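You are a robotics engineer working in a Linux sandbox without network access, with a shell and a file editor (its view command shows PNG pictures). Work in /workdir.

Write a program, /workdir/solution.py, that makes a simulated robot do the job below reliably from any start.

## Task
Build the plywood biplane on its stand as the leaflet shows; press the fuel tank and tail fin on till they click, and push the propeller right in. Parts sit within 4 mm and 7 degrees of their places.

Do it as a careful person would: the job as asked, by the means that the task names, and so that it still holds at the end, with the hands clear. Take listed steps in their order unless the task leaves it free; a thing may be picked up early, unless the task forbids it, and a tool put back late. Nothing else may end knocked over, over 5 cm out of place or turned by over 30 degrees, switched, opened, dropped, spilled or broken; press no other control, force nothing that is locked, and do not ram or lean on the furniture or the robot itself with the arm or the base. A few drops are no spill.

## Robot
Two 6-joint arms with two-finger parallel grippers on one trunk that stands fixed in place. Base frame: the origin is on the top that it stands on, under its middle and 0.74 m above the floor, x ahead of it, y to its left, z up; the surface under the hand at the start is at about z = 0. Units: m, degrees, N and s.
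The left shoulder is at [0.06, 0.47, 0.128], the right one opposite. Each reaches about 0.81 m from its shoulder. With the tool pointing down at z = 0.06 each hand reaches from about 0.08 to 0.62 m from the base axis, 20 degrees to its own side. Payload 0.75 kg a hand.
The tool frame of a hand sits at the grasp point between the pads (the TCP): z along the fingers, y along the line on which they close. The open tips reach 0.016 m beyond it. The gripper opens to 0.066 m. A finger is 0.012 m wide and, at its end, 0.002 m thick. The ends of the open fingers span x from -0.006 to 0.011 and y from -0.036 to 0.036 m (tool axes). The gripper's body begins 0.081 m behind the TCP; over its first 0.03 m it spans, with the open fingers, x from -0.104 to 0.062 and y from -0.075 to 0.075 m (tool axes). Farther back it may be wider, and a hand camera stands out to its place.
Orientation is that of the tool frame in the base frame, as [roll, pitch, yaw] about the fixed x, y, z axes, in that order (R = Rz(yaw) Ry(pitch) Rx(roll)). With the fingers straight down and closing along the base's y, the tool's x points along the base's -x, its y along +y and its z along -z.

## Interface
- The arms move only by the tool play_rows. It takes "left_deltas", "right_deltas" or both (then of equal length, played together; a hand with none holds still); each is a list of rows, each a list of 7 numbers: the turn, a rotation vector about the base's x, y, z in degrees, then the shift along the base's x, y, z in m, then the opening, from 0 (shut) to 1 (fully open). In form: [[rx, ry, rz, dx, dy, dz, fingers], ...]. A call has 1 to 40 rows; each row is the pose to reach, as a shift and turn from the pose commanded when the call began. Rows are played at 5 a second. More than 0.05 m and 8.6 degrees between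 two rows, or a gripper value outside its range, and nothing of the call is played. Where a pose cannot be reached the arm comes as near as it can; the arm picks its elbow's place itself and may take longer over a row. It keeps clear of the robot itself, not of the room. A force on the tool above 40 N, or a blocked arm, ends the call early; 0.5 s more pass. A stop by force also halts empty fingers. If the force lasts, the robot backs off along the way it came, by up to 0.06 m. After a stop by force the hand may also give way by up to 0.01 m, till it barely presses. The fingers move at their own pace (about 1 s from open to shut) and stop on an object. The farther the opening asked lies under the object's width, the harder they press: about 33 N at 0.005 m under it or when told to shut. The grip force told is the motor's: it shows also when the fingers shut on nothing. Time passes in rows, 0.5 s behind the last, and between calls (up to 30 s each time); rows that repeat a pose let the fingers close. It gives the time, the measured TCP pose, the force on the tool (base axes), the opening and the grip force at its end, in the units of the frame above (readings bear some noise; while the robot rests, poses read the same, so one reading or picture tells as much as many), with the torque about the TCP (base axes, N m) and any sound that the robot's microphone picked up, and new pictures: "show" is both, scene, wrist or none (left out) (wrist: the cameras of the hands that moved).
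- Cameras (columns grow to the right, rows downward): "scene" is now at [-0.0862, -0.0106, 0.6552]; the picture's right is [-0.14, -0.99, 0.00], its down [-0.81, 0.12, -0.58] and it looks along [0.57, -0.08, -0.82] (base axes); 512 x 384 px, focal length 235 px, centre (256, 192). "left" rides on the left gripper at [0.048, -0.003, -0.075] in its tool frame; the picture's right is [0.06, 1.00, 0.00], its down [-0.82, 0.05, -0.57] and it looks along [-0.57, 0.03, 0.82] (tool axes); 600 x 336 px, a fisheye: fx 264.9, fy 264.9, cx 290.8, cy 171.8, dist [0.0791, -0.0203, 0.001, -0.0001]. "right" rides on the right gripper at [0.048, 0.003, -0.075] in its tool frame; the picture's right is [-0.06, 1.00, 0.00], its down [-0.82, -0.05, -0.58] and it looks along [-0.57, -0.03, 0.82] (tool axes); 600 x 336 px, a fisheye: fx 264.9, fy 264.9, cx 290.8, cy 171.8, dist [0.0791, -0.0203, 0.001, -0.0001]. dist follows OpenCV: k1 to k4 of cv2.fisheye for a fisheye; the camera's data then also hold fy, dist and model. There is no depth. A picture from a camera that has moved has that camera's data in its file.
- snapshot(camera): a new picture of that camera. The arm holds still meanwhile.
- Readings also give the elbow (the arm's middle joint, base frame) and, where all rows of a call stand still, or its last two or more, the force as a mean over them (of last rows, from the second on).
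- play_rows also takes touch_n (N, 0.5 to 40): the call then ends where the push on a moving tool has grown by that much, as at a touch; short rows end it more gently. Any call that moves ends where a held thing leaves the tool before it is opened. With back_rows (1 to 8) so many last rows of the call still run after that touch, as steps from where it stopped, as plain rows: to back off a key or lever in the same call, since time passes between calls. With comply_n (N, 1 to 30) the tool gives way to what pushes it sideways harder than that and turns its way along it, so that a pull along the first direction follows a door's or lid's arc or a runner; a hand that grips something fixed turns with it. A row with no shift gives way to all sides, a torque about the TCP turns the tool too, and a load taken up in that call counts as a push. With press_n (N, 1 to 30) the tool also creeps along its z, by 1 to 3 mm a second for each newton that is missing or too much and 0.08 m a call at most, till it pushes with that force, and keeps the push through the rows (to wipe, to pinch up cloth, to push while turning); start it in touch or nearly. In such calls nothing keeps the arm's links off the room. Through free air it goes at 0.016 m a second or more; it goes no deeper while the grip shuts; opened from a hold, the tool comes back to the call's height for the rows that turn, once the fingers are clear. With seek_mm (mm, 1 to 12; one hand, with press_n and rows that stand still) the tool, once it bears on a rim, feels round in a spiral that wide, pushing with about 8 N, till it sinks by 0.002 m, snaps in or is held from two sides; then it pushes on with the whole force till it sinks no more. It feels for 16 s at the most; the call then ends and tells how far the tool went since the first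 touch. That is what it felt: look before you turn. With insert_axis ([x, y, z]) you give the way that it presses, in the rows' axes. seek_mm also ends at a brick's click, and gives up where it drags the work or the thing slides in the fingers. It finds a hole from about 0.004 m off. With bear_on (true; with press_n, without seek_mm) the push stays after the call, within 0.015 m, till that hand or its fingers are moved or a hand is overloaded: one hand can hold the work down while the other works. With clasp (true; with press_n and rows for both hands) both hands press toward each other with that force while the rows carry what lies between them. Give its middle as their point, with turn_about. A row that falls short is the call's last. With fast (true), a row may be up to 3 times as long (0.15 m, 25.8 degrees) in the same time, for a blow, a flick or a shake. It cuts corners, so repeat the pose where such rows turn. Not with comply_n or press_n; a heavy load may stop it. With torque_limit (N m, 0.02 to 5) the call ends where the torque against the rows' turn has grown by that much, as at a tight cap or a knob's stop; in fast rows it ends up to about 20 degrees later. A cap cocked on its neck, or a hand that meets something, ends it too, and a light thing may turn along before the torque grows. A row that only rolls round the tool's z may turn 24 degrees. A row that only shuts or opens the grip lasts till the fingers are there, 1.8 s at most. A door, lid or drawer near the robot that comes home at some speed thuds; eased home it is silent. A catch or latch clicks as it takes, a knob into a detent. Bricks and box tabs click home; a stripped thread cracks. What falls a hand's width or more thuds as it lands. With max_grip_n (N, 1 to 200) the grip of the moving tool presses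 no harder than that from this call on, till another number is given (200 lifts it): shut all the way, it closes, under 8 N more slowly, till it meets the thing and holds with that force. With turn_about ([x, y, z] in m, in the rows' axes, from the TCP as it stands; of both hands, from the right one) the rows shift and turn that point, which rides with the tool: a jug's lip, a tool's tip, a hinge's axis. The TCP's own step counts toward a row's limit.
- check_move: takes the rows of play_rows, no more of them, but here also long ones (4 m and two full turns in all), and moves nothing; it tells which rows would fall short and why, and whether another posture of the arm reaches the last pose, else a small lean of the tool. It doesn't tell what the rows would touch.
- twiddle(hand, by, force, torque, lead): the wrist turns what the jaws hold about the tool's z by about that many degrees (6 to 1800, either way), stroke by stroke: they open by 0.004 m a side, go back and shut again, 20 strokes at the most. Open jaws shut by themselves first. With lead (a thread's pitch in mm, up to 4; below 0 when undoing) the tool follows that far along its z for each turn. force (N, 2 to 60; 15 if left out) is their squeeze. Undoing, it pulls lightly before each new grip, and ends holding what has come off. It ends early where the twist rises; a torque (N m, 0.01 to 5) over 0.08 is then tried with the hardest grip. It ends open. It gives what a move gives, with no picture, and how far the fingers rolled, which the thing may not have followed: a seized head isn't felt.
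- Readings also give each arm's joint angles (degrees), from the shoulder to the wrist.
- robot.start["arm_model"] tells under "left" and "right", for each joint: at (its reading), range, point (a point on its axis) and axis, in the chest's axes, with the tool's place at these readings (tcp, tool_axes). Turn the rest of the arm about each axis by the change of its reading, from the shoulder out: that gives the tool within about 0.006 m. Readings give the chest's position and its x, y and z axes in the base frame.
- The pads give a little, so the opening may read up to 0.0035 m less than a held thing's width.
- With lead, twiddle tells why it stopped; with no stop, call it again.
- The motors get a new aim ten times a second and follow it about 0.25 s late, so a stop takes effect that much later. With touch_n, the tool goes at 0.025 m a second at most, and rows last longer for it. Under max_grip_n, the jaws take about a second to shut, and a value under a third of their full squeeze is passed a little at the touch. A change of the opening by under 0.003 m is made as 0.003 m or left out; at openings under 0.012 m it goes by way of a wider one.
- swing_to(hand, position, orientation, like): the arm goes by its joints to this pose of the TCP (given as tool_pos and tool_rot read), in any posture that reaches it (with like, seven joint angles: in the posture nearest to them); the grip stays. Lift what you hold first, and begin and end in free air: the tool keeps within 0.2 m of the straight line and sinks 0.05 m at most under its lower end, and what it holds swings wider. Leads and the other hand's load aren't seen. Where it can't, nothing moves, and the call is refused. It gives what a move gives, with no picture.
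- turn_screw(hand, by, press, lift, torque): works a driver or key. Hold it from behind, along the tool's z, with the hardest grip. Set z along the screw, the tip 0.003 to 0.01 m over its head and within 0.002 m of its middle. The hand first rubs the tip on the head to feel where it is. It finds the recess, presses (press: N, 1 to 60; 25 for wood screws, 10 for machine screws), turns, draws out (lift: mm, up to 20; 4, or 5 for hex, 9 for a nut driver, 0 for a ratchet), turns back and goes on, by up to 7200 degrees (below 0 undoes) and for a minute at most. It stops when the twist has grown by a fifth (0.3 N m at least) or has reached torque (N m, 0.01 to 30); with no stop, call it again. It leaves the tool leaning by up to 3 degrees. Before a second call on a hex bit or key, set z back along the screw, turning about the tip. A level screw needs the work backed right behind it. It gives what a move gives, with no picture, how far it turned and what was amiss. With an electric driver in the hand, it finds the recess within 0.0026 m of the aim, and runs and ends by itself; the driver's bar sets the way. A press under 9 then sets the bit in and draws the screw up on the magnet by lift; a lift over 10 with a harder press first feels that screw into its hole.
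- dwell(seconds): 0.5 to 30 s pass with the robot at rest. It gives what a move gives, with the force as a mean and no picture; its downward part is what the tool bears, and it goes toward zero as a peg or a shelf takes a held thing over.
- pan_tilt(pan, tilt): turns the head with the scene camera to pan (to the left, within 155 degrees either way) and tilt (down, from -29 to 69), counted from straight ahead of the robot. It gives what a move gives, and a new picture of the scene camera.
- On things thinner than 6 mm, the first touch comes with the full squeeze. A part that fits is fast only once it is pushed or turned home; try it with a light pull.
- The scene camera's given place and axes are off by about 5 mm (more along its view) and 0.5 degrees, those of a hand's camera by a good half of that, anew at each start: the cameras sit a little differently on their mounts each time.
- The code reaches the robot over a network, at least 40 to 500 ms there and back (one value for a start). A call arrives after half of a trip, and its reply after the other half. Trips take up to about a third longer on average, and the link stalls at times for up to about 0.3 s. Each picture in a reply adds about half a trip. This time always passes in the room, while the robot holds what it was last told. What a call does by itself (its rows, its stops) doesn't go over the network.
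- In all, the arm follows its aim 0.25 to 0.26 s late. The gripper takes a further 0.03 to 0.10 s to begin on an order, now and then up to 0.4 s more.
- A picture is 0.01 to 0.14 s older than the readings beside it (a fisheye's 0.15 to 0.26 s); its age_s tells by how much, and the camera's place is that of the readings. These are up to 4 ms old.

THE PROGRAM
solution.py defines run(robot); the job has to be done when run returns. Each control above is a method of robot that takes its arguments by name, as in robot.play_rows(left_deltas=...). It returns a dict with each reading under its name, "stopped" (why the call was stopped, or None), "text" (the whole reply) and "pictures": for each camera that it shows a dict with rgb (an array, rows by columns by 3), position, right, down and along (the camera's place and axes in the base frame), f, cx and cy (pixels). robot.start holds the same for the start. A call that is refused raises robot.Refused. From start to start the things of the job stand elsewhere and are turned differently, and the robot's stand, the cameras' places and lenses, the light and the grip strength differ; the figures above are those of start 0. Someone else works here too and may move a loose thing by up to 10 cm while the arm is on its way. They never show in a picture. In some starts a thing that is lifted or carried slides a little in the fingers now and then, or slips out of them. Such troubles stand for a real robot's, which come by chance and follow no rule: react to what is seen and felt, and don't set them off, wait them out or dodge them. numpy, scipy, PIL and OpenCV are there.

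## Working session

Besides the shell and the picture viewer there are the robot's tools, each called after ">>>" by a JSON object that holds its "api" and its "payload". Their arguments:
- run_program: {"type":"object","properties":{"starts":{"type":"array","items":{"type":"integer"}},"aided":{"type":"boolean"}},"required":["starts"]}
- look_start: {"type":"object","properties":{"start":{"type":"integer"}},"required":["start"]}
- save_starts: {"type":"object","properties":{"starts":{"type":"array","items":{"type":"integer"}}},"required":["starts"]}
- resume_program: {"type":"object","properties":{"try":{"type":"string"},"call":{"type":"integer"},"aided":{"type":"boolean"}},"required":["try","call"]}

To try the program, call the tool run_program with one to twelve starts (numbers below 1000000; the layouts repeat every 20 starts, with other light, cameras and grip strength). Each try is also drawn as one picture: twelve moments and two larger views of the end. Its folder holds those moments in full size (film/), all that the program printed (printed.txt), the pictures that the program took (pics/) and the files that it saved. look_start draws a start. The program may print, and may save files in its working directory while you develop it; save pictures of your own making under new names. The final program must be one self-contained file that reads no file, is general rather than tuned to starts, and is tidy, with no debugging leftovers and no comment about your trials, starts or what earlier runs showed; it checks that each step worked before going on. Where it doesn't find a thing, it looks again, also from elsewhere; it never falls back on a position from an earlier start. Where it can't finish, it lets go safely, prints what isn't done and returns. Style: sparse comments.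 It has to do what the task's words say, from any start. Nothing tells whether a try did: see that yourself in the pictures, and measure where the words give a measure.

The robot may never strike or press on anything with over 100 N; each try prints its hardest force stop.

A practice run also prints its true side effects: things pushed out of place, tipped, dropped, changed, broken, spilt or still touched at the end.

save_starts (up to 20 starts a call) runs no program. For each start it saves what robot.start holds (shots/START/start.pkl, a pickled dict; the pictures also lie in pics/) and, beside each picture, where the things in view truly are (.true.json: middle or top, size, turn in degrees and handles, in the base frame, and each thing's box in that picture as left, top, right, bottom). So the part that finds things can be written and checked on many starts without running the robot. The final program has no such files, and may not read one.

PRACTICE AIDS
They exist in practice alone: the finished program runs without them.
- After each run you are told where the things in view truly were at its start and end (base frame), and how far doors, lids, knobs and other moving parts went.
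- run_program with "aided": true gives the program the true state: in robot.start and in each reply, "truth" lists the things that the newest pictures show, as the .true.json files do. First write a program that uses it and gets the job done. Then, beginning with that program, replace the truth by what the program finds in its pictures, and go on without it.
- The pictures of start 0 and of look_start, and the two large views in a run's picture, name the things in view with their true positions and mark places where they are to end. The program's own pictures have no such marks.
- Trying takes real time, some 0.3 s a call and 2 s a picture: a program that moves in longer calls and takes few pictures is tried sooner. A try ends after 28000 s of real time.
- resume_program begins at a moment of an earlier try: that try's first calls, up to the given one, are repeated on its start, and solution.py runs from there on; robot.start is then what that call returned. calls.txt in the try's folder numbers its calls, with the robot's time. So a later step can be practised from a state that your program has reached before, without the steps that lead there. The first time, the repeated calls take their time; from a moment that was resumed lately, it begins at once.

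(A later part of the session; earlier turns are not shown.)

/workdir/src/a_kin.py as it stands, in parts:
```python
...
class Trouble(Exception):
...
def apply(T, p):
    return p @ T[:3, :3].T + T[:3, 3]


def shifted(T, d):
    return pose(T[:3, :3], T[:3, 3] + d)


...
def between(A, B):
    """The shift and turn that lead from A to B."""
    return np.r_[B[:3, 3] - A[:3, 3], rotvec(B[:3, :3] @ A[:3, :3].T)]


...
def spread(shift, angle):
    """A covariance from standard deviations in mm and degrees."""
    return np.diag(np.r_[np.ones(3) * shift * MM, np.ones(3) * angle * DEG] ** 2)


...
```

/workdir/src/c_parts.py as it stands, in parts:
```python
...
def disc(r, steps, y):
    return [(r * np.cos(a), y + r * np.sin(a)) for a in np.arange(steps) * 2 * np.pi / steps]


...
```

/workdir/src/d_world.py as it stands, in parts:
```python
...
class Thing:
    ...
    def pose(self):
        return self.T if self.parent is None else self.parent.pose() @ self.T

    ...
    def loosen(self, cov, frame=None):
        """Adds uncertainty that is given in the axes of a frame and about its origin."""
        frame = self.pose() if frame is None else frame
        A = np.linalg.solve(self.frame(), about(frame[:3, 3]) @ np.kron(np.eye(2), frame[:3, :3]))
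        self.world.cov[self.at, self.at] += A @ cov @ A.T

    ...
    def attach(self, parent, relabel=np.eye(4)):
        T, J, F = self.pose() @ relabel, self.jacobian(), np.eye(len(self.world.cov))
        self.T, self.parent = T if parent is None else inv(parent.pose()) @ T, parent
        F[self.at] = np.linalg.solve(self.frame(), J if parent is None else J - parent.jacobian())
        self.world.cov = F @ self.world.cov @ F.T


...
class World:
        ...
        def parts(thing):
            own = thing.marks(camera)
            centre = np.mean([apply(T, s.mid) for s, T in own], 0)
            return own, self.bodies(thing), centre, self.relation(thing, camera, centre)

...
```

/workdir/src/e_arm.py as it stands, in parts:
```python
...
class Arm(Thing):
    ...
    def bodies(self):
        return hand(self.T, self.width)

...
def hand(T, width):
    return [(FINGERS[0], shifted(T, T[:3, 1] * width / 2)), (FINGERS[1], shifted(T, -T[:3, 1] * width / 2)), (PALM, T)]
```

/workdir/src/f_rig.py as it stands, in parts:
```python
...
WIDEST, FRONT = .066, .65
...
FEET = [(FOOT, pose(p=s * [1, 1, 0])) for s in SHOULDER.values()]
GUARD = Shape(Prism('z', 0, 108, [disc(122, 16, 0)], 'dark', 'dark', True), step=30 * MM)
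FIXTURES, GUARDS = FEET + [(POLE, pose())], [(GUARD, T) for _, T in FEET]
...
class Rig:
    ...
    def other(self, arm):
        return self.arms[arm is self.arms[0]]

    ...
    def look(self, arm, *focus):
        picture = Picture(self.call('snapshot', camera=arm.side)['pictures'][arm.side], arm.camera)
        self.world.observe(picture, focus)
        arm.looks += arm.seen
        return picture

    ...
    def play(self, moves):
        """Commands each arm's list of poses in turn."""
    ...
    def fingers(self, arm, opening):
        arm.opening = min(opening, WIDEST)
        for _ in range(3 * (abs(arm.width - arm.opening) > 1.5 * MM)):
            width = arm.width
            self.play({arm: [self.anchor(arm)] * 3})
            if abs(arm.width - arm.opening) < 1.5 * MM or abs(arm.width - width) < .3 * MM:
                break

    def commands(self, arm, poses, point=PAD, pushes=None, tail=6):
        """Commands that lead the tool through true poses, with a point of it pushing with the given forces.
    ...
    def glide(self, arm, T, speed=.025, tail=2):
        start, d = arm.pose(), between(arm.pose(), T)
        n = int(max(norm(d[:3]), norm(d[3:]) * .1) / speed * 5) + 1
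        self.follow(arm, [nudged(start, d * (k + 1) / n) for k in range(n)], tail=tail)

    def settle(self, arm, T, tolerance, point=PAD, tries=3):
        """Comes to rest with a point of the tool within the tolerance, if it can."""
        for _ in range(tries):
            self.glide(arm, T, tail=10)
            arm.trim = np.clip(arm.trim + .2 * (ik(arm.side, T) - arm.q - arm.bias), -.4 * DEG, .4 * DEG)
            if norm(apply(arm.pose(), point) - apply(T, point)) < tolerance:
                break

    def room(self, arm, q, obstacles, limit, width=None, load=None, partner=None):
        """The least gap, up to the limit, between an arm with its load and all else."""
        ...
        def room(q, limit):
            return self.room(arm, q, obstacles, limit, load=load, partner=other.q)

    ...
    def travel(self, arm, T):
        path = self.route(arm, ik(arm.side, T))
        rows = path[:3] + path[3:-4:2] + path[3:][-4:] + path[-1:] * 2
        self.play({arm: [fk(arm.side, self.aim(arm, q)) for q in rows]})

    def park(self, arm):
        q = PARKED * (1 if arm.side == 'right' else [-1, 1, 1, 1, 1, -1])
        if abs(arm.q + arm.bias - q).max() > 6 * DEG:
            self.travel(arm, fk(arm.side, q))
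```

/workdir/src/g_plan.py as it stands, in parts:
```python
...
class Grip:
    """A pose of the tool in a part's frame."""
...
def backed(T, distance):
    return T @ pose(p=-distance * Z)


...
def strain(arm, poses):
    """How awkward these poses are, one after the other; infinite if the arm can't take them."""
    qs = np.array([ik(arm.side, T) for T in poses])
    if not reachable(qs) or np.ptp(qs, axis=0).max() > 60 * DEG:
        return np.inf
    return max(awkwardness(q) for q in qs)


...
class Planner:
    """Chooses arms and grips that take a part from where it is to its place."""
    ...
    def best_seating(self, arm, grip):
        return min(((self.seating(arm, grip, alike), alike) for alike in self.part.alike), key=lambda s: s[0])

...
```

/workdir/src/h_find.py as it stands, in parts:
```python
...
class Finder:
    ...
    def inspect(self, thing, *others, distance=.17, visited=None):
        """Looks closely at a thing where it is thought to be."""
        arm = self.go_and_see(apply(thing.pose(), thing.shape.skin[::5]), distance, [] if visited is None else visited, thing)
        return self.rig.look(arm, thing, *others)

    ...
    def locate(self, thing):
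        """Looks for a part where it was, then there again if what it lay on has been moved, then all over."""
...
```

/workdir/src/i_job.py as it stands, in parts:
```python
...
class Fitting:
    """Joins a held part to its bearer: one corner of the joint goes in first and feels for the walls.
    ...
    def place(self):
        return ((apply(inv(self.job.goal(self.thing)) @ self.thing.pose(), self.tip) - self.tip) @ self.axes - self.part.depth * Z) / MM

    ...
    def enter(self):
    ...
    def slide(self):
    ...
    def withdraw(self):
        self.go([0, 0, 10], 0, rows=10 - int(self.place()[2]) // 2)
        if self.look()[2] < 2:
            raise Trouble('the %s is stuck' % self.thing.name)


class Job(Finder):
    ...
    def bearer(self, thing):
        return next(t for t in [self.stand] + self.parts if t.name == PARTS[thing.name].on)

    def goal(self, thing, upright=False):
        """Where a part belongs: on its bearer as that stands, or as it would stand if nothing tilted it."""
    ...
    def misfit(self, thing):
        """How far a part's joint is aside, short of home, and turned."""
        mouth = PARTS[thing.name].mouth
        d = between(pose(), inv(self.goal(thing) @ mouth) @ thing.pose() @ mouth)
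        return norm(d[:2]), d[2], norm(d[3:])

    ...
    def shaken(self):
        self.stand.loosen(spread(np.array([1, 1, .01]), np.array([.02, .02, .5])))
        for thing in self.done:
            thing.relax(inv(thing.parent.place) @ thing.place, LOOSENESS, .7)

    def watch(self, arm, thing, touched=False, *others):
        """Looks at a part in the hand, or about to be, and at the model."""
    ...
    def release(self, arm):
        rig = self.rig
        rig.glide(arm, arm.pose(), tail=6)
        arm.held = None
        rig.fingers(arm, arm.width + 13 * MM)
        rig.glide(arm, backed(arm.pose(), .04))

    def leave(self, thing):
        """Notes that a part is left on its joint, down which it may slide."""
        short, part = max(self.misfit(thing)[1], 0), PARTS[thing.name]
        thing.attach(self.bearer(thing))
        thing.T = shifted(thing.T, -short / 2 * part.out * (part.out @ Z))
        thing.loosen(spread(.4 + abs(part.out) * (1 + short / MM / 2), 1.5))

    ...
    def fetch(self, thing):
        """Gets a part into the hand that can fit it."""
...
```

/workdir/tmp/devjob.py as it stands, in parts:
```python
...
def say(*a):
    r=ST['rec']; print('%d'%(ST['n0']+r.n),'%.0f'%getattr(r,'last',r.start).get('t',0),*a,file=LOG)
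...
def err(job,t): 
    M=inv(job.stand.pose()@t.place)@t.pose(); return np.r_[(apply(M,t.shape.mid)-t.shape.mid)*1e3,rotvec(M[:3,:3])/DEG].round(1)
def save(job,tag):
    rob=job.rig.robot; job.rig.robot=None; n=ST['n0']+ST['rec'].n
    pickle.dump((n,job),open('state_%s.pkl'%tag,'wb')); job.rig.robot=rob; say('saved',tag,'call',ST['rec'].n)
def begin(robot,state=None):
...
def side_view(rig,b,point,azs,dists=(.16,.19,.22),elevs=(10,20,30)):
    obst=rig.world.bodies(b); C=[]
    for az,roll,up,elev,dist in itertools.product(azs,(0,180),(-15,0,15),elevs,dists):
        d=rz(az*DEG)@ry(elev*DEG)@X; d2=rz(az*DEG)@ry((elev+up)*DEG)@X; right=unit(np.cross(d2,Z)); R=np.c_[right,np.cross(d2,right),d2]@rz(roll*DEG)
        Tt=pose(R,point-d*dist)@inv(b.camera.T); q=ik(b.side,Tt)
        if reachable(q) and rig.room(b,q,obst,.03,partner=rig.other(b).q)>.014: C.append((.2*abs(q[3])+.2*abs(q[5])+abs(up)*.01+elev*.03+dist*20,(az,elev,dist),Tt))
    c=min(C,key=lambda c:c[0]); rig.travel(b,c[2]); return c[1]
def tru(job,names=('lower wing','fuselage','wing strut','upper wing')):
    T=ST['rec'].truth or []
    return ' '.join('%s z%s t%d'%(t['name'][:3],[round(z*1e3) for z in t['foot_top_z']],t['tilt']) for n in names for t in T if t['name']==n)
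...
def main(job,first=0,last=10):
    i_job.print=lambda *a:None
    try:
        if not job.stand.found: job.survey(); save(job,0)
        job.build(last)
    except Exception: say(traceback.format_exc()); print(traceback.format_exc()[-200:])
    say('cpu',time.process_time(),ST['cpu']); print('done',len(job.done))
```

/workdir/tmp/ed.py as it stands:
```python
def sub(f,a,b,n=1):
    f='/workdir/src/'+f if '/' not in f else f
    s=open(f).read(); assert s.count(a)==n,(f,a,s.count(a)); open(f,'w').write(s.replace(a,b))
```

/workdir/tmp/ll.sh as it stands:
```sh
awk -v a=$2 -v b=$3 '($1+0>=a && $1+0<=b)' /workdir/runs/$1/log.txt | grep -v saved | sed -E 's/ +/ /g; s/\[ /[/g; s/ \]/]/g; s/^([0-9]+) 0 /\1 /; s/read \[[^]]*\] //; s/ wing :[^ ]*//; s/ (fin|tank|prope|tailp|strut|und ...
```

View /workdir/tmp/o.png

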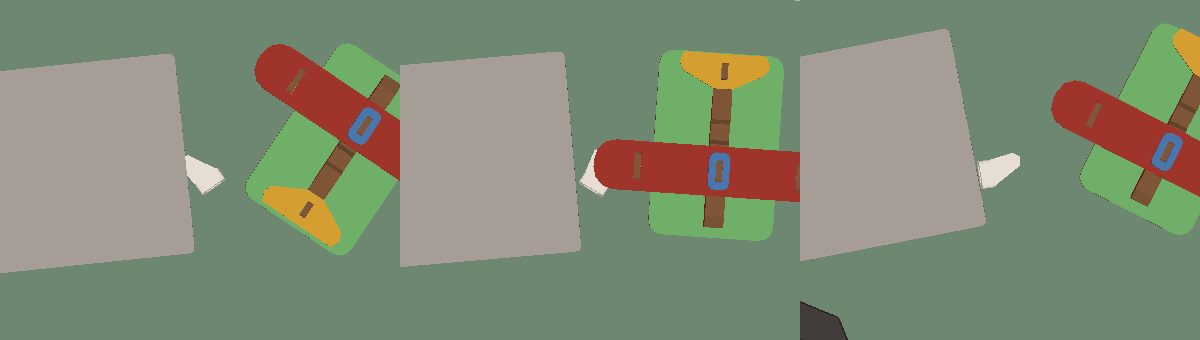

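```bash
cd /workdir; export OMP_NUM_THREADS=1; cat > tmp/p1.py <<'E'
from devjob import *
def bracing(self, thing):
    rig, fuselage, holds, pushes = self.rig, self.bearer(thing), [], []
    obstacles = self.world.bodies(*rig.arms)
    for arm in rig.arms:
        for y, lean, sign in itertools.product((12, 24, 35), range(-15, 61, 15), (1, -1)):
            approach = rx(-lean * DEG) @ -Z
            R = np.c_[np.cross(sign * X, approach), sign * X, approach]
            G = pose(R, np.array([0, y, 18]) * MM - R @ PAD); T = fuselage.pose() @ G
            cost = strain(arm, [T, backed(T, .05)]) + abs(lean - 15) / 30
            if cost < np.inf and all(rig.room(arm, ik(arm.side, backed(T, b)), obstacles, .004, .032) > .002 for b in (0, .02, .05)):
                holds.append((cost, arm, G))
        for roll, lean, side in itertools.product((0, 90, 180, 270), (19, 30, 45), (0, -20, 20)):
            R = ry(side * DEG) @ rx(lean * DEG) @ DOWN @ rz(roll * DEG)
            tip = np.array([4, 0, 9]) * MM; n = Y @ R; k = np.argmax(abs(n[:2])); tip[k] += np.sign(n[k]) * (7, 4.4)[k] * MM
            if lean > 19: tip = np.array([4, 0, 15]) * MM; tip[k] += np.sign(n[k]) * (5, 2.3)[k] * MM
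            G = pose(R, np.array([0, -17.5, 10]) * MM - R @ tip); T = self.goal(thing) @ G
            cost = strain(arm, [T, shifted(T, -.05 * self.goal(thing)[:3, 1])]) + (lean - 19) / 8 + abs(side) / 30 + 2 * (roll % 180 > 0)
            if cost < np.inf: pushes.append((cost, arm, G, tip, (roll, lean, side)))
    for cost, h, p in sorted(((h[0] + p[0], h, p) for h in holds for p in pushes if h[1] is not p[1]), key=lambda o: o[0]):
        H, P = fuselage.pose() @ h[2], self.goal(thing) @ p[2]; qp = ik(p[1].side, P)
        if all(rig.room(h[1], ik(h[1].side, T), hand(P, 0), .02, .032, partner=qp) > .015 for T in (H, backed(H, .05))):
            say('bracing %.1f' % cost, h[1].side, (apply(h[2], PAD) * 1e3).round(), h[2][:3, 2].round(2), p[4]); return h[1], h[2], p[1], p[2], p[3]
    raise Trouble('no way to push the propeller in')
def state(job,thing,tag=''):
    a,b=job.rig.arms; say('   ',tag,'misfit',(np.array(job.misfit(thing))*[1e3,1e3,57]).round(1),'fus',err(job,job.bearer(thing)),'S',(job.stand.pose()[:2,3]*1e3).round(1),'F',a.force.round(0),b.force.round(0),tru(job,('fuselage',)))
def push_in(self, thing, forces=(3, 7, 11, 15, 20, 25)):
    rig, fuselage = self.rig, self.bearer(thing)
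    holder, G, pusher, P, tip = bracing(self, thing)
    def target(back=0.):
        return self.goal(thing) @ pose(p=-(back + self.misfit(thing)[1]) * Y) @ P
    rig.park(holder)
    rig.travel(pusher, target(.03)); rig.look(pusher, thing, fuselage, self.stand); rig.fingers(pusher, 0)
    rig.fingers(holder, .032)
    rig.travel(holder, backed(fuselage.pose() @ G, .05)); rig.look(holder, fuselage, self.stand)
    rig.glide(holder, backed(fuselage.pose() @ G, .024), tail=4); rig.look(holder, fuselage, self.stand)
    rig.settle(holder, fuselage.pose() @ G, MM, tries=2); rig.fingers(holder, 0)
    self.shaken(); rig.look(holder, fuselage, self.stand); say('holder width', holder.width)
    rig.glide(pusher, target(.008), tail=4); rig.look(pusher, thing, fuselage, self.stand)
    rig.settle(pusher, target(.002), MM, tip, 2); state(self, thing, 'before')
    H, ahead, before = holder.pose(), fuselage.pose()[:3, 1], 0
    T0=target(); 
    for force in [*forces, 0]:
        T = target(); ramp = np.linspace(before, force, 8 if force else 16)[:, None]; before = force
        rig.play({holder: rig.commands(holder, [H] * len(ramp), PAD, -ramp * ahead - np.minimum(ramp / 3, 2.5) * Z, 4),
                  pusher: rig.commands(pusher, [T] * len(ramp), tip, ramp * ahead, 4)})
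        A = fuselage.pose()[:3, :3]
        say('force', force, 'holder', ((apply(holder.pose(), PAD) - apply(H, PAD)) @ A * 1e3).round(1), (between(H, holder.pose())[3:] @ A / DEG).round(1),
            'pusher', ((apply(pusher.pose(), tip) - apply(T0, tip)) @ A * 1e3).round(1), (between(T0, pusher.pose())[3:] @ A / DEG).round(1))
        self.shaken(); self.stand.loosen(spread(np.array([3, 3, .01]), np.array([.02, .02, 1.5]))); self.leave(thing); thing.loosen(spread(np.array([.2, 3, .2]), np.array([1, 4, 1])))
        for arm in (holder, pusher):
            k = np.arange(12, 18) + arm.at.start; self.world.cov[k, k] += (.4 * DEG) ** 2
            rig.look(arm, thing, fuselage, self.stand)
        state(self, thing)
    rig.glide(pusher, target(.02)); self.release(holder); rig.park(holder); self.inspect(thing, fuselage); state(self, thing, 'end')
def trial(job):
    rig=job.rig; thing=job.parts[9]; fus=job.parts[2]
    for b in rig.arms:
        try:
            az=np.degrees(np.arctan2(*fus.pose()[1::-1,1])); rig.park(rig.other(b)); say('side',side_view(rig,b,apply(fus.pose(),np.array([0,-.083,.019])),[az,az-30,az+30],(.13,.15),(30,45))); rig.fingers(b,WIDEST); rig.look(b,fus); break
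        except Exception as e: say('no side view',e)
    job.tried=[]; job.locate(thing); arm=job.fetch(thing)
    go=Fitting.go
    Fitting.go=lambda s,place,tilt,push=(0,0,0),rows=8,tail=4:go(s,place,tilt,np.array(push)*.35,rows,tail)
    planner=Planner(rig,thing,job.goal(thing)); alike=planner.best_seating(arm,Grip(inv(thing.T),arm.grip.width,0))[1]; thing.attach(arm,inv(alike))
    corners=planner.corners(arm,Grip(inv(thing.T),arm.grip.width,0),job.goal(thing))
    for _,corner in (corners*3)[:3]:
        f=Fitting(job,arm,thing,corner); say('corner',corner)
        if f.enter():
            f.slide()
            if f.place()[2]<-5: break
        f.withdraw()
    else: return
    save(job,'in'); job.leave(thing); job.release(arm); job.watch(arm,thing,True,fus); state(job,thing,'released'); save(job,'rel')
    push_in(job,thing)
E
cat > solution.py <<'E'
import sys; sys.path[:0]=['/workdir/tmp']
from p1 import *
def run(robot):
    job=begin(robot); main(job,last=3)
    try: trial(job)
    except Exception: say(traceback.format_exc()); print(traceback.format_exc()[-300:])
E
python3 - <<'E'
import sys; sys.path.insert(0,'tmp')
from ed import sub
sub('f_rig.py',"[disc(122, 16, 0)]","[disc(116, 16, 0)]")
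E
time python3 tmp/fake.py 7; tail -50 /tmp/f7/log.txt | cut -c1-200 | grep -v ' look'
```

```text
done 3
140 0    stage [-2.6 -2.6  4.   1.   0.   0.   0. ] read [-2.6 -2.6  4. ] seen [-2.6 -2.5  4. ] rot [0.  0.1 0.1] S [286.1  19. ]
143 0    stage [ 0.6  0.6 -1.   1.   0.1  0.1 -0.7] read [ 1.1  1.1 -2.5] seen [ 1.1  1.5 -2.7] rot [ 0.8  0.2 -0.2] S [286.  19.]
145 0    stage [ 0.5  0.7 -3.2  0.   0.   0.  -0.7] read [ 0.9  1.4 -4.6] seen [ 0.8  1.9 -4.7] rot [ 0.9  0.2 -0.2] S [285.9  19. ]
147 0    stage [  0.    0.  -22.    0.   -0.   -0.   -0.9] read [  0.1   0.8 -23.9] seen [ -0.    0.5 -23.9] rot [ 0.3 -0.2  0. ] S [286.   18.9]
147 0 saved in call 147
151 0     released misfit [ 0.1 -0.   0.2] fus [ 0.1  0.  -0.  -0.  -0.  -0. ] S [285.7  18.9] F [0. 0. 0.] [0. 0. 0.] 
151 0 saved rel call 151
151 0 bracing 0.3 left [ 0. 35. 18.] [ 0.   -0.26 -0.97] (180, 19, 0)
163 0 holder width 0.017422110552763822
166 310     before misfit [ 0.1 -0.1  0.1] fus [-0.  0. -0. -0. -0. -0.] S [286.2  18.9] F [0. 0. 0.] [0. 0. 0.] 
167 316 force 3 holder [ -7.1 -13.6  -0.3] [-0.7  0.  -1.3] pusher [0.1 5.7 3.7] [1.5 0.  0. ]
169 0      misfit [  4.3 -14.   11.6] fus [ -8.  -13.5   0.1  -0.7   0.   -1.3] S [286.2  19.1] F [0. 0. 0.] [0. 0. 0.] 
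170 322 force 7 holder [-16.6 -31.9  -1. ] [-1.5  0.1 -3. ] pusher [-9.4 13.4 10. ] [ 2.8  0.3 -1.1]
172 0      misfit [  5.8 -10.6   7.2] fus [-5.2 -9.3  0.2 -0.7  0.4 -0.4] S [286.7  18.9] F [0. 0. 0.] [0. 0. 0.] 
173 328 force 11 holder [-27.6 -50.    0.6] [-2.6  0.  -4.7] pusher [-4.2 21.8 15.6] [ 4.8  0.6 -0. ]
175 0      misfit [ 5.4 -7.2  4.4] fus [-3.8 -6.3  0.2 -0.8  0.2 -0.1] S [286.1  19. ] F [0. 0. 0.] [0. 0. 0.] 
176 334 force 15 holder [-38.3 -67.7   2.9] [-3.8 -0.1 -6.3] pusher [-2.8 28.5 21.7] [6.6 0.3 0.1]
178 0      misfit [ 4.4 -4.4  1.2] fus [-2.6 -4.1  0.3 -1.1  0.  -0.7] S [286.   19.2] F [0. 0. 0.] [0. 0. 0.] 
179 340 force 20 holder [-51.9 -90.3   5.6] [-5.2 -0.2 -8.4] pusher [-3.2 36.9 29.5] [ 8.9  0.4 -0.5]
181 0      misfit [ 3.9 -2.9  1.4] fus [-2.7 -2.7  0.2 -1.  -0.6 -0.9] S [286.1  19.1] F [0. 0. 0.] [0. 0. 0.] 
182 346 force 25 holder [ -67.4 -111.9    9.4] [ -6.7  -0.3 -10.4] pusher [-3.1 45.3 37.1] [11.4 -0.1 -0.5]
184 0      misfit [ 3.3 -2.1  1.3] fus [-1.9 -1.8  0.2 -0.8 -0.5 -1.1] S [286.   18.9] F [0. 0. 0.] [0. 0. 0.] 
185 355 force 0 holder [-0.   0.3  0.1] [0.  0.1 0. ] pusher [-3.7 -0.1  1.7] [-0.9 -0.5 -1.1]
187 0      misfit [ 1.1 -0.5  2.2] fus [ 0.4 -0.   0.3 -0.1  0.2  0.1] S [286.2  19.1] F [0. 0. 0.] [0. 0. 0.] 
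195 0     end misfit [ 0.6 -0.1  0.2] fus [ 0.3 -0.   0.2 -0.   0.1  0. ] S [285.8  18.9] F [0. 0. 0.] [0. 0. 0.] 
real	0m29.143s
user	0m27.471s
sys	0m1.606s
```

```bash
cd /workdir; export OMP_NUM_THREADS=1; python3 - <<'E'
import sys; sys.path.insert(0,'tmp')
from ed import sub
f='/workdir/tmp/p1.py'
sub(f,"T0=target(); ","T0=target(); G0=self.goal(thing); back=np.zeros(3)")
sub(f,"T = target(); ramp","T = shifted(G0 @ pose(p=-np.clip(self.misfit(thing)[1],0,.02) * Y) @ P, back*(force>0)); Hk=shifted(H,back*(force>0)); ramp")
sub(f,"[H] * len(ramp)","[Hk] * len(ramp)")
sub(f,"        A = fuselage.pose()[:3, :3]\n","        A = fuselage.pose()[:3, :3]; d=apply(holder.pose(), PAD) - apply(H, PAD); back=back-.7*d*[1,1,0]\n        if norm(d)>.025 and force: say('too far',d); before=force; forces=[]; stop=True\n")
sub(f,"    for force in [*forces, 0]:\n","    stop=False\n    for force in [*forces, 0]:\n        if stop and force: continue\n")
sub(f,"forces=(3, 7, 11, 15, 20, 25)","forces=(3, 6, 10, 14, 18, 22)")
E
python3 tmp/fake.py 12; grep -E 'brac|Trace|Error|TROU' /tmp/f12/log.txt
```

```text
done 3
150 0 bracing 0.5 left [ 0. 12. 18.] [ 0.   -0.5  -0.87] (0, 19, 0)
```

>>> {"api": "run_program", "payload": {"starts": [7,12,18,9], "aided": true}}

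```text
start 7: the program ran to its end; ended at 466 s after 206 calls; force stops 0; side effects: plane fuselage is still touched; plane propeller is still touched; picture: runs/025_start7/film.png
truly, at the start (base frame, m): biplane stand middle [0.286, 0.019, 0.041], turned -26.0 degrees; undercarriage middle [0.305, -0.179, 0.04], turned -93.0 degrees; lower wing middle [0.333, 0.362, 0.028], turned -85.0 degrees; fuselage middle [0.402, -0.235, 0.051], turned 177.0 degrees; wing strut middle [0.303, -0.261, 0.036], turned -93.0 degrees; wing strut middle [0.3, -0.299, 0.036], turned -93.0 degrees; upper wing middle [0.406, 0.369, 0.028], turned -85.0 degrees; tailplane middle [0.256, 0.427, 0.028], turned -85.0 degrees; propeller middle [0.314, -0.336, 0.043], turned -3.0 degrees; fuel tank middle [0.191, 0.33, 0.007], turned 93.0 degrees; tail fin middle [0.155, 0.189, 0.006], turned 44.0 degrees; wing parts board middle [0.338, 0.363, 0.013], turned -85.0 degrees; fuselage parts board middle [0.349, -0.248, 0.025], turned -93.0 degrees; biplane leaflet middle [0.596, 0.088, 0.133], turned -92.0 degrees
truly, at the end (base frame, m): biplane stand middle [0.286, 0.017, 0.041], turned -26.0 degrees; undercarriage middle [0.275, -0.006, 0.044], turned -26.0 degrees; lower wing middle [0.275, -0.005, 0.063], turned -25.0 degrees; fuselage middle [0.287, 0.021, 0.101], turned -25.0 degrees; wing strut middle [0.302, -0.262, 0.036], turned -93.0 degrees; wing strut middle [0.3, -0.3, 0.036], turned -93.0 degrees; upper wing middle [0.406, 0.369, 0.028], turned -85.0 degrees; tailplane middle [0.256, 0.427, 0.028], turned -85.0 degrees; propeller middle [0.254, -0.05, 0.086], turned -25.0 degrees; fuel tank middle [0.173, 0.263, 0.007], turned 86.0 degrees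; tail fin middle [0.155, 0.189, 0.006], turned 44.0 degrees; fuselage parts board middle [0.349, -0.248, 0.025], turned -93.0 degrees; biplane leaflet middle [0.596, 0.088, 0.133], turned -92.0 degrees; wing parts board middle [0.338, 0.363, 0.013], turned -85.0 degrees
done 3
^^^^^^^^^^^^^^^^^^^^^^^^^^^^^^^^^^^^^
  File "/workdir/src/f_rig.py", line 94, in play
    raise Trouble('a move ended early: %s' % (reply['stopped'] or 'out of reach'))
a_kin.Trouble: a move ended early: stopped in row 10 (left hand): the arm was blocked; the commanded pose is now the measured one

start 12: the program ran to its end; ended at 416 s after 188 calls; force stops 0; side effects: plane fuselage is still touched; picture: runs/025_start12/film.png
truly, at the start (base frame, m): biplane stand middle [0.292, 0.022, 0.041], turned 15.0 degrees; undercarriage middle [0.288, -0.18, 0.04], turned -87.0 degrees; lower wing middle [0.336, 0.332, 0.028], turned -92.0 degrees; fuselage middle [0.391, -0.225, 0.051], turned -177.0 degrees; wing strut middle [0.295, -0.262, 0.036], turned -87.0 degrees; wing strut middle [0.297, -0.3, 0.036], turned -87.0 degrees; upper wing middle [0.409, 0.33, 0.028], turned -92.0 degrees; tailplane middle [0.267, 0.406, 0.028], turned -92.0 degrees; propeller middle [0.315, -0.336, 0.043], turned 3.0 degrees; fuel tank middle [0.197, 0.368, 0.007], turned -17.0 degrees; tail fin middle [0.231, 0.185, 0.006], turned 16.0 degrees; fuselage parts board middle [0.34, -0.244, 0.025], turned -87.0 degrees; wing parts board middle [0.341, 0.332, 0.013], turned -92.0 degrees; biplane leaflet middle [0.591, 0.094, 0.133], turned -96.0 degrees
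truly, at the end (base frame, m): biplane stand middle [0.291, 0.02, 0.041], turned 15.0 degrees; undercarriage middle [0.297, -0.004, 0.044], turned 15.0 degrees; lower wing middle [0.297, -0.003, 0.063], turned 15.0 degrees; fuselage middle [0.29, 0.025, 0.101], turned 15.0 degrees; wing strut middle [0.294, -0.264, 0.036], turned -87.0 degrees; wing strut middle [0.296, -0.302, 0.036], turned -87.0 degrees; upper wing middle [0.409, 0.33, 0.028], turned -92.0 degrees; tailplane middle [0.267, 0.406, 0.028], turned -92.0 degrees; propeller middle [0.31, -0.05, 0.086], turned 15.0 degrees; fuel tank middle [0.197, 0.368, 0.007], turned -17.0 degrees; tail fin middle [0.231, 0.185, 0.006], turned 16.0 degrees; fuselage parts board middle [0.339, -0.245, 0.025], turned -87.0 degrees; biplane leaflet middle [0.591, 0.094, 0.133], turned -96.0 degrees; wing parts board middle [0.341, 0.332, 0.013], turned -92.0 degrees
done 3
^^^^^^^^^^^^^^^^^^^^^^^^^^^^^^^^^^^^^
  File "/workdir/src/f_rig.py", line 94, in play
    raise Trouble('a move ended early: %s' % (reply['stopped'] or 'out of reach'))
a_kin.Trouble: a move ended early: stopped in row 7 (right hand): the arm was blocked; the commanded pose is now the measured one

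start 18: the program ran to its end; ended at 532 s after 237 calls; force stops 0; side effects: plane fuselage is still touched; plane propeller is still touched; picture: runs/025_start18/film.png
truly, at the start (base frame, m): biplane stand middle [0.297, 0.077, 0.041], turned -100.0 degrees; undercarriage middle [0.363, -0.335, 0.036], turned 172.0 degrees; lower wing middle [0.334, 0.433, 0.028], turned -79.0 degrees; fuselage middle [0.446, 0.17, 0.035], turned 3.0 degrees; wing strut middle [0.304, -0.181, 0.036], turned -92.0 degrees; wing strut middle [0.303, -0.219, 0.036], turned -92.0 degrees; upper wing middle [0.406, 0.447, 0.028], turned -79.0 degrees; tailplane middle [0.251, 0.491, 0.028], turned -79.0 degrees; propeller middle [0.318, -0.256, 0.043], turned -2.0 degrees; fuel tank middle [0.292, 0.261, 0.007], turned 53.0 degrees; tail fin middle [0.253, 0.191, 0.006], turned -174.0 degrees; fuselage parts board middle [0.351, -0.167, 0.025], turned -92.0 degrees; wing parts board middle [0.339, 0.434, 0.013], turned -79.0 degrees; biplane leaflet middle [0.604, 0.146, 0.133], turned -93.0 degrees
truly, at the end (base frame, m): biplane stand middle [0.294, 0.071, 0.041], turned -96.0 degrees; undercarriage middle [0.269, 0.074, 0.044], turned 85.0 degrees; lower wing middle [0.269, 0.074, 0.063], turned -95.0 degrees; fuselage middle [0.298, 0.071, 0.101], turned -95.0 degrees; wing strut middle [0.304, -0.181, 0.036], turned -92.0 degrees; wing strut middle [0.303, -0.219, 0.036], turned -92.0 degrees; upper wing middle [0.406, 0.447, 0.028], turned -79.0 degrees; tailplane middle [0.251, 0.491, 0.028], turned -79.0 degrees; propeller middle [0.22, 0.078, 0.086], turned -95.0 degrees; fuel tank middle [0.292, 0.261, 0.007], turned 53.0 degrees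; tail fin middle [0.253, 0.191, 0.006], turned -174.0 degrees; fuselage parts board middle [0.351, -0.167, 0.025], turned -92.0 degrees; biplane leaflet middle [0.604, 0.146, 0.133], turned -93.0 degrees; wing parts board middle [0.339, 0.434, 0.013], turned -79.0 degrees
done 3
 len(ramp), tip, ramp * ahead, 4)})
              ^^^^^^^^^^^^^^^^^^^^^^^^^^^^^^^^^^^^^^^^^^^^^^^^^^^^^^^^^^^^^^^^^^^^^
  File "/workdir/src/f_rig.py", line 94, in play
    raise Trouble('a move ended early: %s' % (reply['stopped'] or 'out of reach'))
a_kin.Trouble: a move ended early: out of reach

start 9: the program ran to its end; ended at 488 s after 219 calls; force stops 0; side effects: none; picture: runs/025_start9/film.png
truly, at the start (base frame, m): biplane stand middle [0.295, -0.093, 0.041], turned -166.0 degrees; undercarriage middle [0.28, -0.281, 0.04], turned -93.0 degrees; lower wing middle [0.274, 0.274, 0.028], turned -66.0 degrees; fuselage middle [0.377, -0.336, 0.051], turned 177.0 degrees; wing strut middle [0.278, -0.363, 0.036], turned -93.0 degrees; wing strut middle [0.276, -0.401, 0.036], turned -93.0 degrees; upper wing middle [0.34, 0.304, 0.028], turned -66.0 degrees; tailplane middle [0.179, 0.311, 0.028], turned -66.0 degrees; propeller middle [0.29, -0.438, 0.043], turned -3.0 degrees; fuel tank middle [0.359, 0.067, 0.007], turned 67.0 degrees; tail fin middle [0.242, 0.053, 0.006], turned 68.0 degrees; fuselage parts board middle [0.325, -0.349, 0.025], turned -93.0 degrees; wing parts board middle [0.278, 0.276, 0.013], turned -66.0 degrees; biplane leaflet middle [0.59, -0.081, 0.133], turned -86.0 degrees
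truly, at the end (base frame, m): biplane stand middle [0.3, -0.127, 0.041], turned -168.0 degrees; undercarriage middle [0.294, -0.101, 0.043], turned 12.0 degrees; lower wing middle [0.294, -0.101, 0.063], turned -168.0 degrees; fuselage middle [0.3, -0.129, 0.101], turned -168.0 degrees; wing strut middle [0.279, -0.368, 0.036], turned -92.0 degrees; wing strut middle [0.277, -0.406, 0.036], turned -92.0 degrees; upper wing middle [0.34, 0.304, 0.028], turned -66.0 degrees; tailplane middle [0.179, 0.311, 0.028], turned -66.0 degrees; propeller middle [0.284, -0.052, 0.086], turned -169.0 degrees; fuel tank middle [0.359, 0.067, 0.007], turned 67.0 degrees; tail fin middle [0.242, 0.053, 0.006], turned 68.0 degrees; fuselage parts board middle [0.325, -0.354, 0.025], turned -92.0 degrees; biplane leaflet middle [0.59, -0.081, 0.133], turned -86.0 degrees; wing parts board middle [0.278, 0.276, 0.013], turned -66.0 degrees
done 3
```

```bash
cd /workdir; for s in 7 12 18 9; do echo == $s; sed -n '/saved 3/,$p' runs/025_start$s/log.txt | grep -v -E ' look |saved|^ +File|^    [a-z^~]|cpu' | sed -E 's/ +/ /g; s/\[ /[/g; s/ \]/]/g; s/^([0-9]+) 0 /\1 /; s/read \[[^]]*\] //; s/ fus z.*//' | cut -c1-190; done
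```

```text
== 7
128 309 side (np.float64(33.454893135598006), 45, 0.13)
134 plan propeller 1.3 [('right', 6, [32.0, -8.0, 10.0], [0.0, 0.0, -1.0])]
143 339 took propeller w 4.7 [-1.6 0. -0.2 -0.2 0.3 0.1]
145 plan propeller 1.3 [('right', 6, [30.0, -8.0, 13.0], [0.1, -0.0, -1.0])]
145 corner [1 1]
147 stage [-2.6 -2.6 14. 1. 0. 0. 0.] seen [0.1 -2.6 37.8] rot [0.1 1.8 -0.1] S [285.7 14.7]
149 stage [-2.6 -2.6 14. 1. 0. 0. 0.] seen [-2.8 -2.8 15.1] rot [-0.5 0.9 0.] S [285.8 14.6]
151 stage [-2.6 -2.6 4. 1. 0. 0. 0.] seen [-2.3 -2.1 3.5] rot [0.2 0. 0.] S [285.8 14.6]
154 stage [0.6 0.6 -1. 1. 0.1 0.1 -0.7] seen [0.3 -1. -1.1] rot [0.5 -0.2 0.] S [286. 14.6]
156 stage [1.1 2.4 -1. 1. 0.1 0.1 -0.7] seen [0.7 0.7 0.9] rot [0.2 -1.1 0.1] S [286. 14.6]
158 stage [1.2 2.5 -1. 1. 0.1 0.1 -0.7] seen [1.4 2. 1.] rot [0.6 0.3 -0.5] S [286.2 14.8]
160 stage [1.2 2.5 -1. 1. 0.1 0.1 -0.7] seen [1.7 1.9 1.] rot [0.1 -0.2 -0.2] S [286.8 15.3]
160 > withdraw
162 stage [0. 0. 10. 0. 0. 0. 0.] seen [0.9 0.2 3.6] rot [-1.9 0.8 -0.5] S [286.7 15.5]
162 corner [1 -1]
164 stage [-2.6 2.6 14. 1. 0. 0. 0.] seen [-2.9 2.2 14.9] rot [0.2 0.3 -0.2] S [286.9 15.6]
166 stage [-2.6 2.6 4. 1. 0. 0. 0.] seen [-3.1 1.9 5.6] rot [-0.2 0.2 -0.1] S [286.9 15.6]
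169 stage [0.6 -0.6 -1. 1. 0.1 -0.1 -0.7] seen [0.3 -0.2 -2.1] rot [0.4 0.3 0.1] S [286.7 15.8]
171 stage [1.1 -1.2 -1. 1. 0.1 -0.1 -0.7] seen [-0.2 -0.2 -2.7] rot [0.2 0.6 -0.9] S [286.6 15.5]
173 stage [-0.1 -0.1 -3.2 0. 0. -0. -0.7] seen [0.1 -0.3 -3.8] rot [0.7 0.2 0.] S [286.8 15.7]
175 stage [0. 0. -22. 0. -0. -0. -0.9] seen [0.1 -0.5 -21.1] rot [0.7 -0.1 0.7] S [287.4 16.5]
179 released misfit [3.5 1. 1.2] fus [-0.4 -0.1 0.3 0.2 -0.1 1.5] S [286.6 15.8] F [0. -0. 0.] [-2. -5. -3.]
179 bracing 0.4 left [0. 35. 18.] [0. -0.26 -0.97] (180, 19, 0)
192 holder width 0.0173
196 451 before misfit [1.6 1. 11.5] fus [-1. 0.1 0.1 0.1 0. 1.1] S [286.6 15.7] F [-1. 1. -1.] [-0. -2. 1.]
197 454 force 3 holder [0.3 -0.3 -0.4] [-0. -0.2 -0.1] pusher [-0.6 1.1 0.8] [0.6 -0.1 -0.1]
199 misfit [1.4 0.7 11.3] fus [-0.9 -0.3 0. 0.1 -0.2 1.] S [286.6 15.7] F [2. 8. 1.] [-5. -10. -2.]
200 458 force 6 holder [0.5 0.9 -0.3] [0.2 -0.2 -0.] pusher [-0.2 2.3 1.5] [0.7 -0.1 0.1]
202 misfit [1.2 0.5 11.3] fus [-0.7 0.6 0.1 0.1 -0.2 1.1] S [286.7 15.7] F [6. 9. 4.] [-5. -6. 3.]
203 462 force 10 holder [0.8 1.3 -0.5] [0.2 -0.7 -0.3] pusher [-0.4 2.8 1.2] [1.2 -0.1 0.]
205 misfit [1.4 0.6 11.] fus [-0.8 1.3 0.2 -0. -0.5 0.9] S [286.8 15.7] F [7. 19. 4.] [-8. -19. 4.]
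206 466 !! play_rows stops so far: 1 | stopped in row 10 (left hand): the arm was blocked; the commanded pose is now the measured one
206 466 TROUBLE a move ended early: stopped in row 10 (left hand): the arm was blocked; the commanded pose is now the measured one
206 466 Traceback (most recent call last):
 ~~~~~^^^^^
 pusher: rig.commands(pusher, [T] * len(ramp), tip, ramp * ahead, 4)})
 ^^^^^^^^^^^^^^^^^^^^^^^^^^^^^^^^^^^^^^^^^^^^^^^^^^^^^^^^^^^^^^^^^^^^^
a_kin.Trouble: a move ended early: stopped in row 10 (left hand): the arm was blocked; the commanded pose is now the measured one

== 12
124 292 no side view min() iterable argument is empty
125 297 side (np.float64(74.83300803256896), 30, 0.13)
129 plan propeller 1.2 [('right', 6, [32.0, -8.0, 10.0], [0.0, 0.0, -1.0])]
137 320 took propeller w 4.8 [-0.9 -0. 0.4 0. 0.1 0.]
139 plan propeller 1.2 [('right', 6, [31.0, -9.0, 10.0], [0.0, -0.0, -1.0])]
139 corner [1 -1]
141 stage [-2.6 2.6 14. 1. 0. 0. 0.] seen [-3.3 4.2 35.8] rot [-0.1 -0.8 0.] S [287.9 26.]
143 stage [-2.6 2.6 14. 1. 0. 0. 0.] seen [-2.4 2.7 15.] rot [0. -0.6 0.2] S [288. 25.9]
145 stage [-2.6 2.6 4. 1. 0. 0. 0.] seen [-2. 2.2 5.2] rot [-0.3 -0.5 0.1] S [288.1 26.]
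148 stage [0.6 -0.6 -1. 1. 0.1 -0.1 -0.7] seen [-0.4 -0.3 -2.2] rot [0.9 -0.8 1.2] S [288. 26.]
150 stage [1.8 -1.1 -1. 1. 0.1 -0.1 -0.7] seen [0.3 -1.2 -3.] rot [0.5 -1. 0.] S [288.1 26.1]
152 stage [0.2 -0.6 -3.5 0. 0. -0. -0.7] seen [0.3 -1.9 -2.9] rot [1.2 -0.4 0.8] S [288.2 25.7]
154 stage [0. 0. -22. 0. -0. -0. -0.9] seen [0.2 -2. -21.2] rot [1.9 0.8 1.3] S [288.3 25.7]
158 released misfit [1. 0.6 3.7] fus [0.5 0.1 -0.2 0.1 0.1 -1.1] S [288.1 25.5] F [-0. -1. -0.] [1. 2. -1.]
158 bracing 0.5 left [0. 12. 18.] [0. -0.5 -0.87] (0, 19, 0)
171 holder width 0.0173
175 397 before misfit [1.6 0.4 6.7] fus [0.5 -0.5 0.2 0.1 -0. -1.4] S [288.3 25.8] F [1. -1. -0.] [0. -1. -2.]
176 401 force 3 holder [0.5 -0.4 -0.3] [0.1 -0. 0.1] pusher [0.1 0.9 0.2] [-0. -0.4 0.2]
178 misfit [1.4 0.2 11.3] fus [0.9 -0.7 0.1 0.2 -0.1 -1.1] S [288.5 25.9] F [1. 3. 2.] [4. -2. 2.]
179 405 force 6 holder [0.6 -0.1 -0.3] [-0.2 -0.2 0.1] pusher [1.2 0.5 0.7] [-0. -0.5 -0.3]
181 misfit [1.1 0.2 11.1] fus [1. -0.5 0.1 0.1 -0.2 -0.9] S [288.4 25.9] F [-2. 11. 2.] [1. -12. 1.]
182 409 force 10 holder [0.4 -0.4 -0.3] [-0.6 -0.2 0.3] pusher [1.3 0.5 0.5] [0.1 -0.8 -0.1]
184 misfit [1.2 0.2 11.5] fus [0.7 -0.8 0. 0.1 -0.1 -0.7] S [288.6 25.9] F [-5. 20. 3.] [2. -21. 0.]
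185 413 force 14 holder [0.6 -2.5 -0.4] [-0.9 -0.4 0.2] pusher [2.3 0.7 0.7] [0.3 -1.2 -0.1]
187 misfit [1.2 0.2 11.9] fus [0.9 -0.4 0.3 -0.1 -0.1 -0.2] S [288.6 25.8] F [-3. 21. 4.] [3. -27. -0.]
188 416 !! play_rows stops so far: 1 | stopped in row 7 (right hand): the arm was blocked; the commanded pose is now the measured one
188 416 TROUBLE a move ended early: stopped in row 7 (right hand): the arm was blocked; the commanded pose is now the measured one
188 416 Traceback (most recent call last):
 ~~~~~^^^^^
 pusher: rig.commands(pusher, [T] * len(ramp), tip, ramp * ahead, 4)})
 ^^^^^^^^^^^^^^^^^^^^^^^^^^^^^^^^^^^^^^^^^^^^^^^^^^^^^^^^^^^^^^^^^^^^^
a_kin.Trouble: a move ended early: stopped in row 7 (right hand): the arm was blocked; the commanded pose is now the measured one

== 18
162 390 side (np.float64(-38.94499606351081), 30, 0.13)
168 plan propeller 1.7 [('right', 6, [32.0, -8.0, 10.0], [0.0, 0.0, -1.0])]
177 422 took propeller w 5.0 [0. 0. -0.8 -0.2 -0. -0.]
179 plan propeller 1.4 [('right', 6, [31.0, -11.0, 9.0], [0.0, 0.1, -1.0])]
179 corner [1 1]
181 stage [-2.6 -2.6 14. 1. 0. 0. 0.] seen [-4.1 -7.8 35.1] rot [2.7 1.1 -1.1] S [298.5 74.1]
183 stage [-2.6 -2.6 14. 1. 0. 0. 0.] seen [-3.2 -1.8 14.3] rot [1.1 0.4 -0.1] S [298.1 74.2]
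185 stage [-2.6 -2.6 4. 1. 0. 0. 0.] seen [-2.1 -4.1 3.8] rot [0.4 -0.1 -0.1] S [297.9 74.2]
187 stage [-2.6 -2.6 4. 1. 0. 0. 0.] seen [-2.9 -1.8 3.4] rot [0.2 0.1 -0.] S [297.9 74.2]
190 stage [0.6 0.6 -1. 1. 0.1 0.1 -0.7] seen [-1.1 -0.4 -1.1] rot [-2.1 0.9 -2.1] S [298.1 74.3]
192 stage [2.5 1.8 -1. 1. 0.1 0.1 -0.7] seen [-0.2 0.3 -1.2] rot [-0.6 -1.2 -1.1] S [298.5 74.4]
194 stage [3.6 2.3 -1. 1. 0.1 0.1 -0.7] seen [-0.2 -0.1 -1.2] rot [0.7 -0.9 -1.2] S [298.9 74.6]
196 stage [4.6 3.2 -1. 1. 0.1 0.1 -0.7] seen [-0.2 0.1 -1.3] rot [1.6 -0.9 -1.5] S [298.4 73.1]
196 > withdraw
198 stage [0. 0. 10. 0. 0. 0. 0.] seen [5.3 -0.4 8.7] rot [1.4 2.5 2.4] S [297.1 72.1]
198 corner [1 -1]
200 stage [-2.6 2.6 14. 1. 0. 0. 0.] seen [-1.8 5.4 16.1] rot [0.2 -0.4 -0.3] S [297.4 71.7]
202 stage [-2.6 2.6 4. 1. 0. 0. 0.] seen [-2. 3.6 4.3] rot [-0. -0.2 -0.2] S [297.3 71.6]
205 stage [0.6 -0.6 -1. 1. 0.1 -0.1 -0.7] seen [0.4 2.6 -3.6] rot [-4.4 0.2 -1.8] S [297.2 71.6]
207 stage [0.2 1.3 -4.1 0. 0. -0. -0.7] seen [0.9 2.7 -5.6] rot [4. 0.5 0.] S [298.2 70.9]
209 stage [0. 0. -22. 0. -0. -0. -0.9] seen [0.5 1.8 -21.8] rot [-1. 1.9 1.] S [299. 71.3]
213 released misfit [2.5 0.7 1.5] fus [-0. -0.7 -0.3 0.6 -0.2 1.] S [299.2 71.3] F [0. 0. -0.] [-3. -13. -4.]
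213 bracing 0.3 left [0. 12. 18.] [0. -0.26 -0.97] (180, 19, 0)
226 holder width 0.0176
230 523 before misfit [1.5 0.9 1.6] fus [-0.4 0.2 0.1 0.3 -0.2 0.7] S [299.4 71.1] F [-1. 2. 0.] [-0. 3. -1.]
231 526 force 3 holder [-1.2 0.1 -0.9] [0. 0.3 0.1] pusher [-0.7 -4.4 -1.4] [-0.3 -0. 0.3]
233 misfit [1. 0.6 8.3] fus [-1.3 0.8 0.1 -0. -0. 0.9] S [299.7 71.] F [4. 1. 0.] [-4. 15. 1.]
234 530 force 6 holder [-1.6 -0.4 -0.1] [-0.2 0.5 0.1] pusher [-0.1 -4.5 0.9] [-0.4 0.1 0.4]
236 misfit [1.1 0.7 9.4] fus [-1.4 0.5 0.7 -0.5 0.2 1.1] S [299.8 71.] F [17. -7. 2.] [-11. 5. -1.]
237 532 !! play_rows right hand out of reach, approached as far as the arm can: row 7 (row 7: the arm would meet the other arm; short by 0.009 m and 2.0 degrees)
237 532 TROUBLE a move ended early: out of reach
237 532 Traceback (most recent call last):
 ~~~~~^^^^^
 pusher: rig.commands(pusher, [T] * len(ramp), tip, ramp * ahead, 4)})
 ^^^^^^^^^^^^^^^^^^^^^^^^^^^^^^^^^^^^^^^^^^^^^^^^^^^^^^^^^^^^^^^^^^^^^
a_kin.Trouble: a move ended early: out of reach

== 9
131 302 side (np.float64(-76.00323918441866), 30, 0.13)
137 plan propeller 1.6 [('right', 6, [32.0, -8.0, 10.0], [0.0, 0.0, -1.0])]
146 336 took propeller w 5.0 [-0.4 0.1 -1.2 -0.1 0.3 0.3]
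148 plan propeller 1.6 [('right', 6, [31.0, -8.0, 9.0], [0.0, 0.0, -1.0])]
148 corner [-1 1]
150 stage [2.6 -2.6 14. 1. 0. 0. 0.] seen [-1.3 5.6 33.8] rot [-2.1 0.7 0.2] S [294.7 -95.7]
152 stage [2.6 -2.6 14. 1. 0. 0. 0.] seen [0.7 -4. 13.9] rot [0.3 0.3 0.3] S [294.7 -95.6]
154 stage [2.6 -2.6 4. 1. 0. 0. 0.] seen [1.7 -3.4 3.8] rot [0.1 0.1 0.4] S [294.7 -95.6]
157 stage [-0.6 0.6 -1. 1. -0.1 0.1 -0.7] seen [-0.9 0.4 -0.2] rot [0.6 0.1 1.6] S [294.7 -95.5]
159 stage [-0.6 1. -1. 1. -0.1 0.1 -0.7] seen [-1.3 -2. 0.6] rot [-1.1 -0.6 1.6] S [294.7 -95.5]
161 stage [-0.6 3. -1. 1. -0.1 0.1 -0.7] seen [-0.3 0.4 -0.3] rot [1.1 1.5 1.] S [295.1 -95.7]
163 stage [-1.1 3.4 -1. 1. -0.1 0.1 -0.7] seen [0.6 0.6 -2.9] rot [0.5 1.9 1.] S [295.6 -95.6]
165 stage [0.3 0.3 -3.4 0. -0. 0. -0.7] seen [-0.1 1.6 -4.5] rot [0.2 2.4 -0.] S [295.5 -95.5]
167 stage [0. 0. -22. 0. -0. -0. -0.9] seen [-0. 1.4 -21.6] rot [-1.5 0.5 0.3] S [295.4 -94.9]
171 released misfit [2.7 2.7 2.6] fus [1.1 0.2 0.1 0.1 -0. -2.4] S [295.4 -95.3] F [0. 0. -0.] [-1. -2. -2.]
171 bracing 0.4 right [0. 35. 18.] [0. -0.26 -0.97] (180, 19, 0)
186 holder width 0.0175
190 437 before misfit [2.5 3.2 11.3] fus [0.5 -0.4 0. 0.1 -0.1 -1.5] S [295.9 -96.] F [-0. 1. -1.] [-1. -0. 1.]
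191 440 force 3 holder [0.5 -1.6 0.6] [-0.4 0.2 0.5] pusher [-1.7 1.5 2.1] [0.5 -0.3 0.2]
193 misfit [1.7 0.9 11.4] fus [1.2 -2. 0.5 -0.1 -0.1 -1.2] S [295.9 -95.8] F [-3. 7. -2.] [-2. -6. -1.]
194 444 force 6 holder [-0.6 0.8 -0.5] [-0.4 0.3 0.6] pusher [-2.8 4.4 0.9] [0.5 -0.2 0.1]
196 misfit [1.6 0.5 12.1] fus [0.4 -0. 0.1 0. 0.1 -1.] S [296. -96.] F [-2. 8. 2.] [-1. -13. 2.]
197 449 force 10 holder [-0.9 0.3 -0.] [-0.2 0.4 0.6] pusher [-3.1 4.4 0.9] [0.8 -0. 0.1]
199 misfit [1.4 0.5 12.5] fus [0.1 0.3 0.1 -0. 0. -0.9] S [296. -96.] F [-3. 19. 2.] [4. -17. 4.]
200 453 force 14 holder [-1.5 -2.4 -0.7] [-0.7 0.9 0.5] pusher [-3.5 7. 2.2] [1.4 0.1 0.4]
202 misfit [1.4 0.4 12.3] fus [-0.2 2.8 0.6 -0.4 0.1 -0.6] S [296. -96.2] F [-8. 29. 2.] [7. -22. 4.]
203 457 force 18 holder [2.9 -11. -0.3] [-1.8 1.3 1.3] pusher [1.4 17. 5.4] [3.4 0.3 0.3]
205 misfit [1.6 0.7 12.4] fus [2.6 5.4 1.8 -1.4 1.1 -0.2] S [296.1 -103.8] F [-8. 30. -3.] [6. -24. 0.]
206 461 force 22 holder [8. -16.8 0.4] [-2.7 1.4 2.3] pusher [7.6 31.5 10.7] [5.2 0.3 -0.6]
208 misfit [1.9 0.9 11.7] fus [4.3 9.4 3.8 -3.5 0.8 -0.1] S [292. -106.3] F [-6. 27. -2.] [6. -22. 0.]
209 467 force 0 holder [3.8 -8.3 0.8] [-1. -0.1 1.] pusher [-3.2 5.1 3.3] [0.5 -0.3 0.2]
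211 misfit [1.9 0.9 12.6] fus [2.6 8.7 5.8 -1.6 0.4 0.4] S [300.1 -127.3] F [2. -3. 0.] [2. 4. -1.]
219 end misfit [2.2 1.3 11.8] fus [0.3 -0.1 -2.4 0.2 0.1 -0.8] S [299.7 -127.1] F [-0. 3. -1.] [1. 2. -2.]
```

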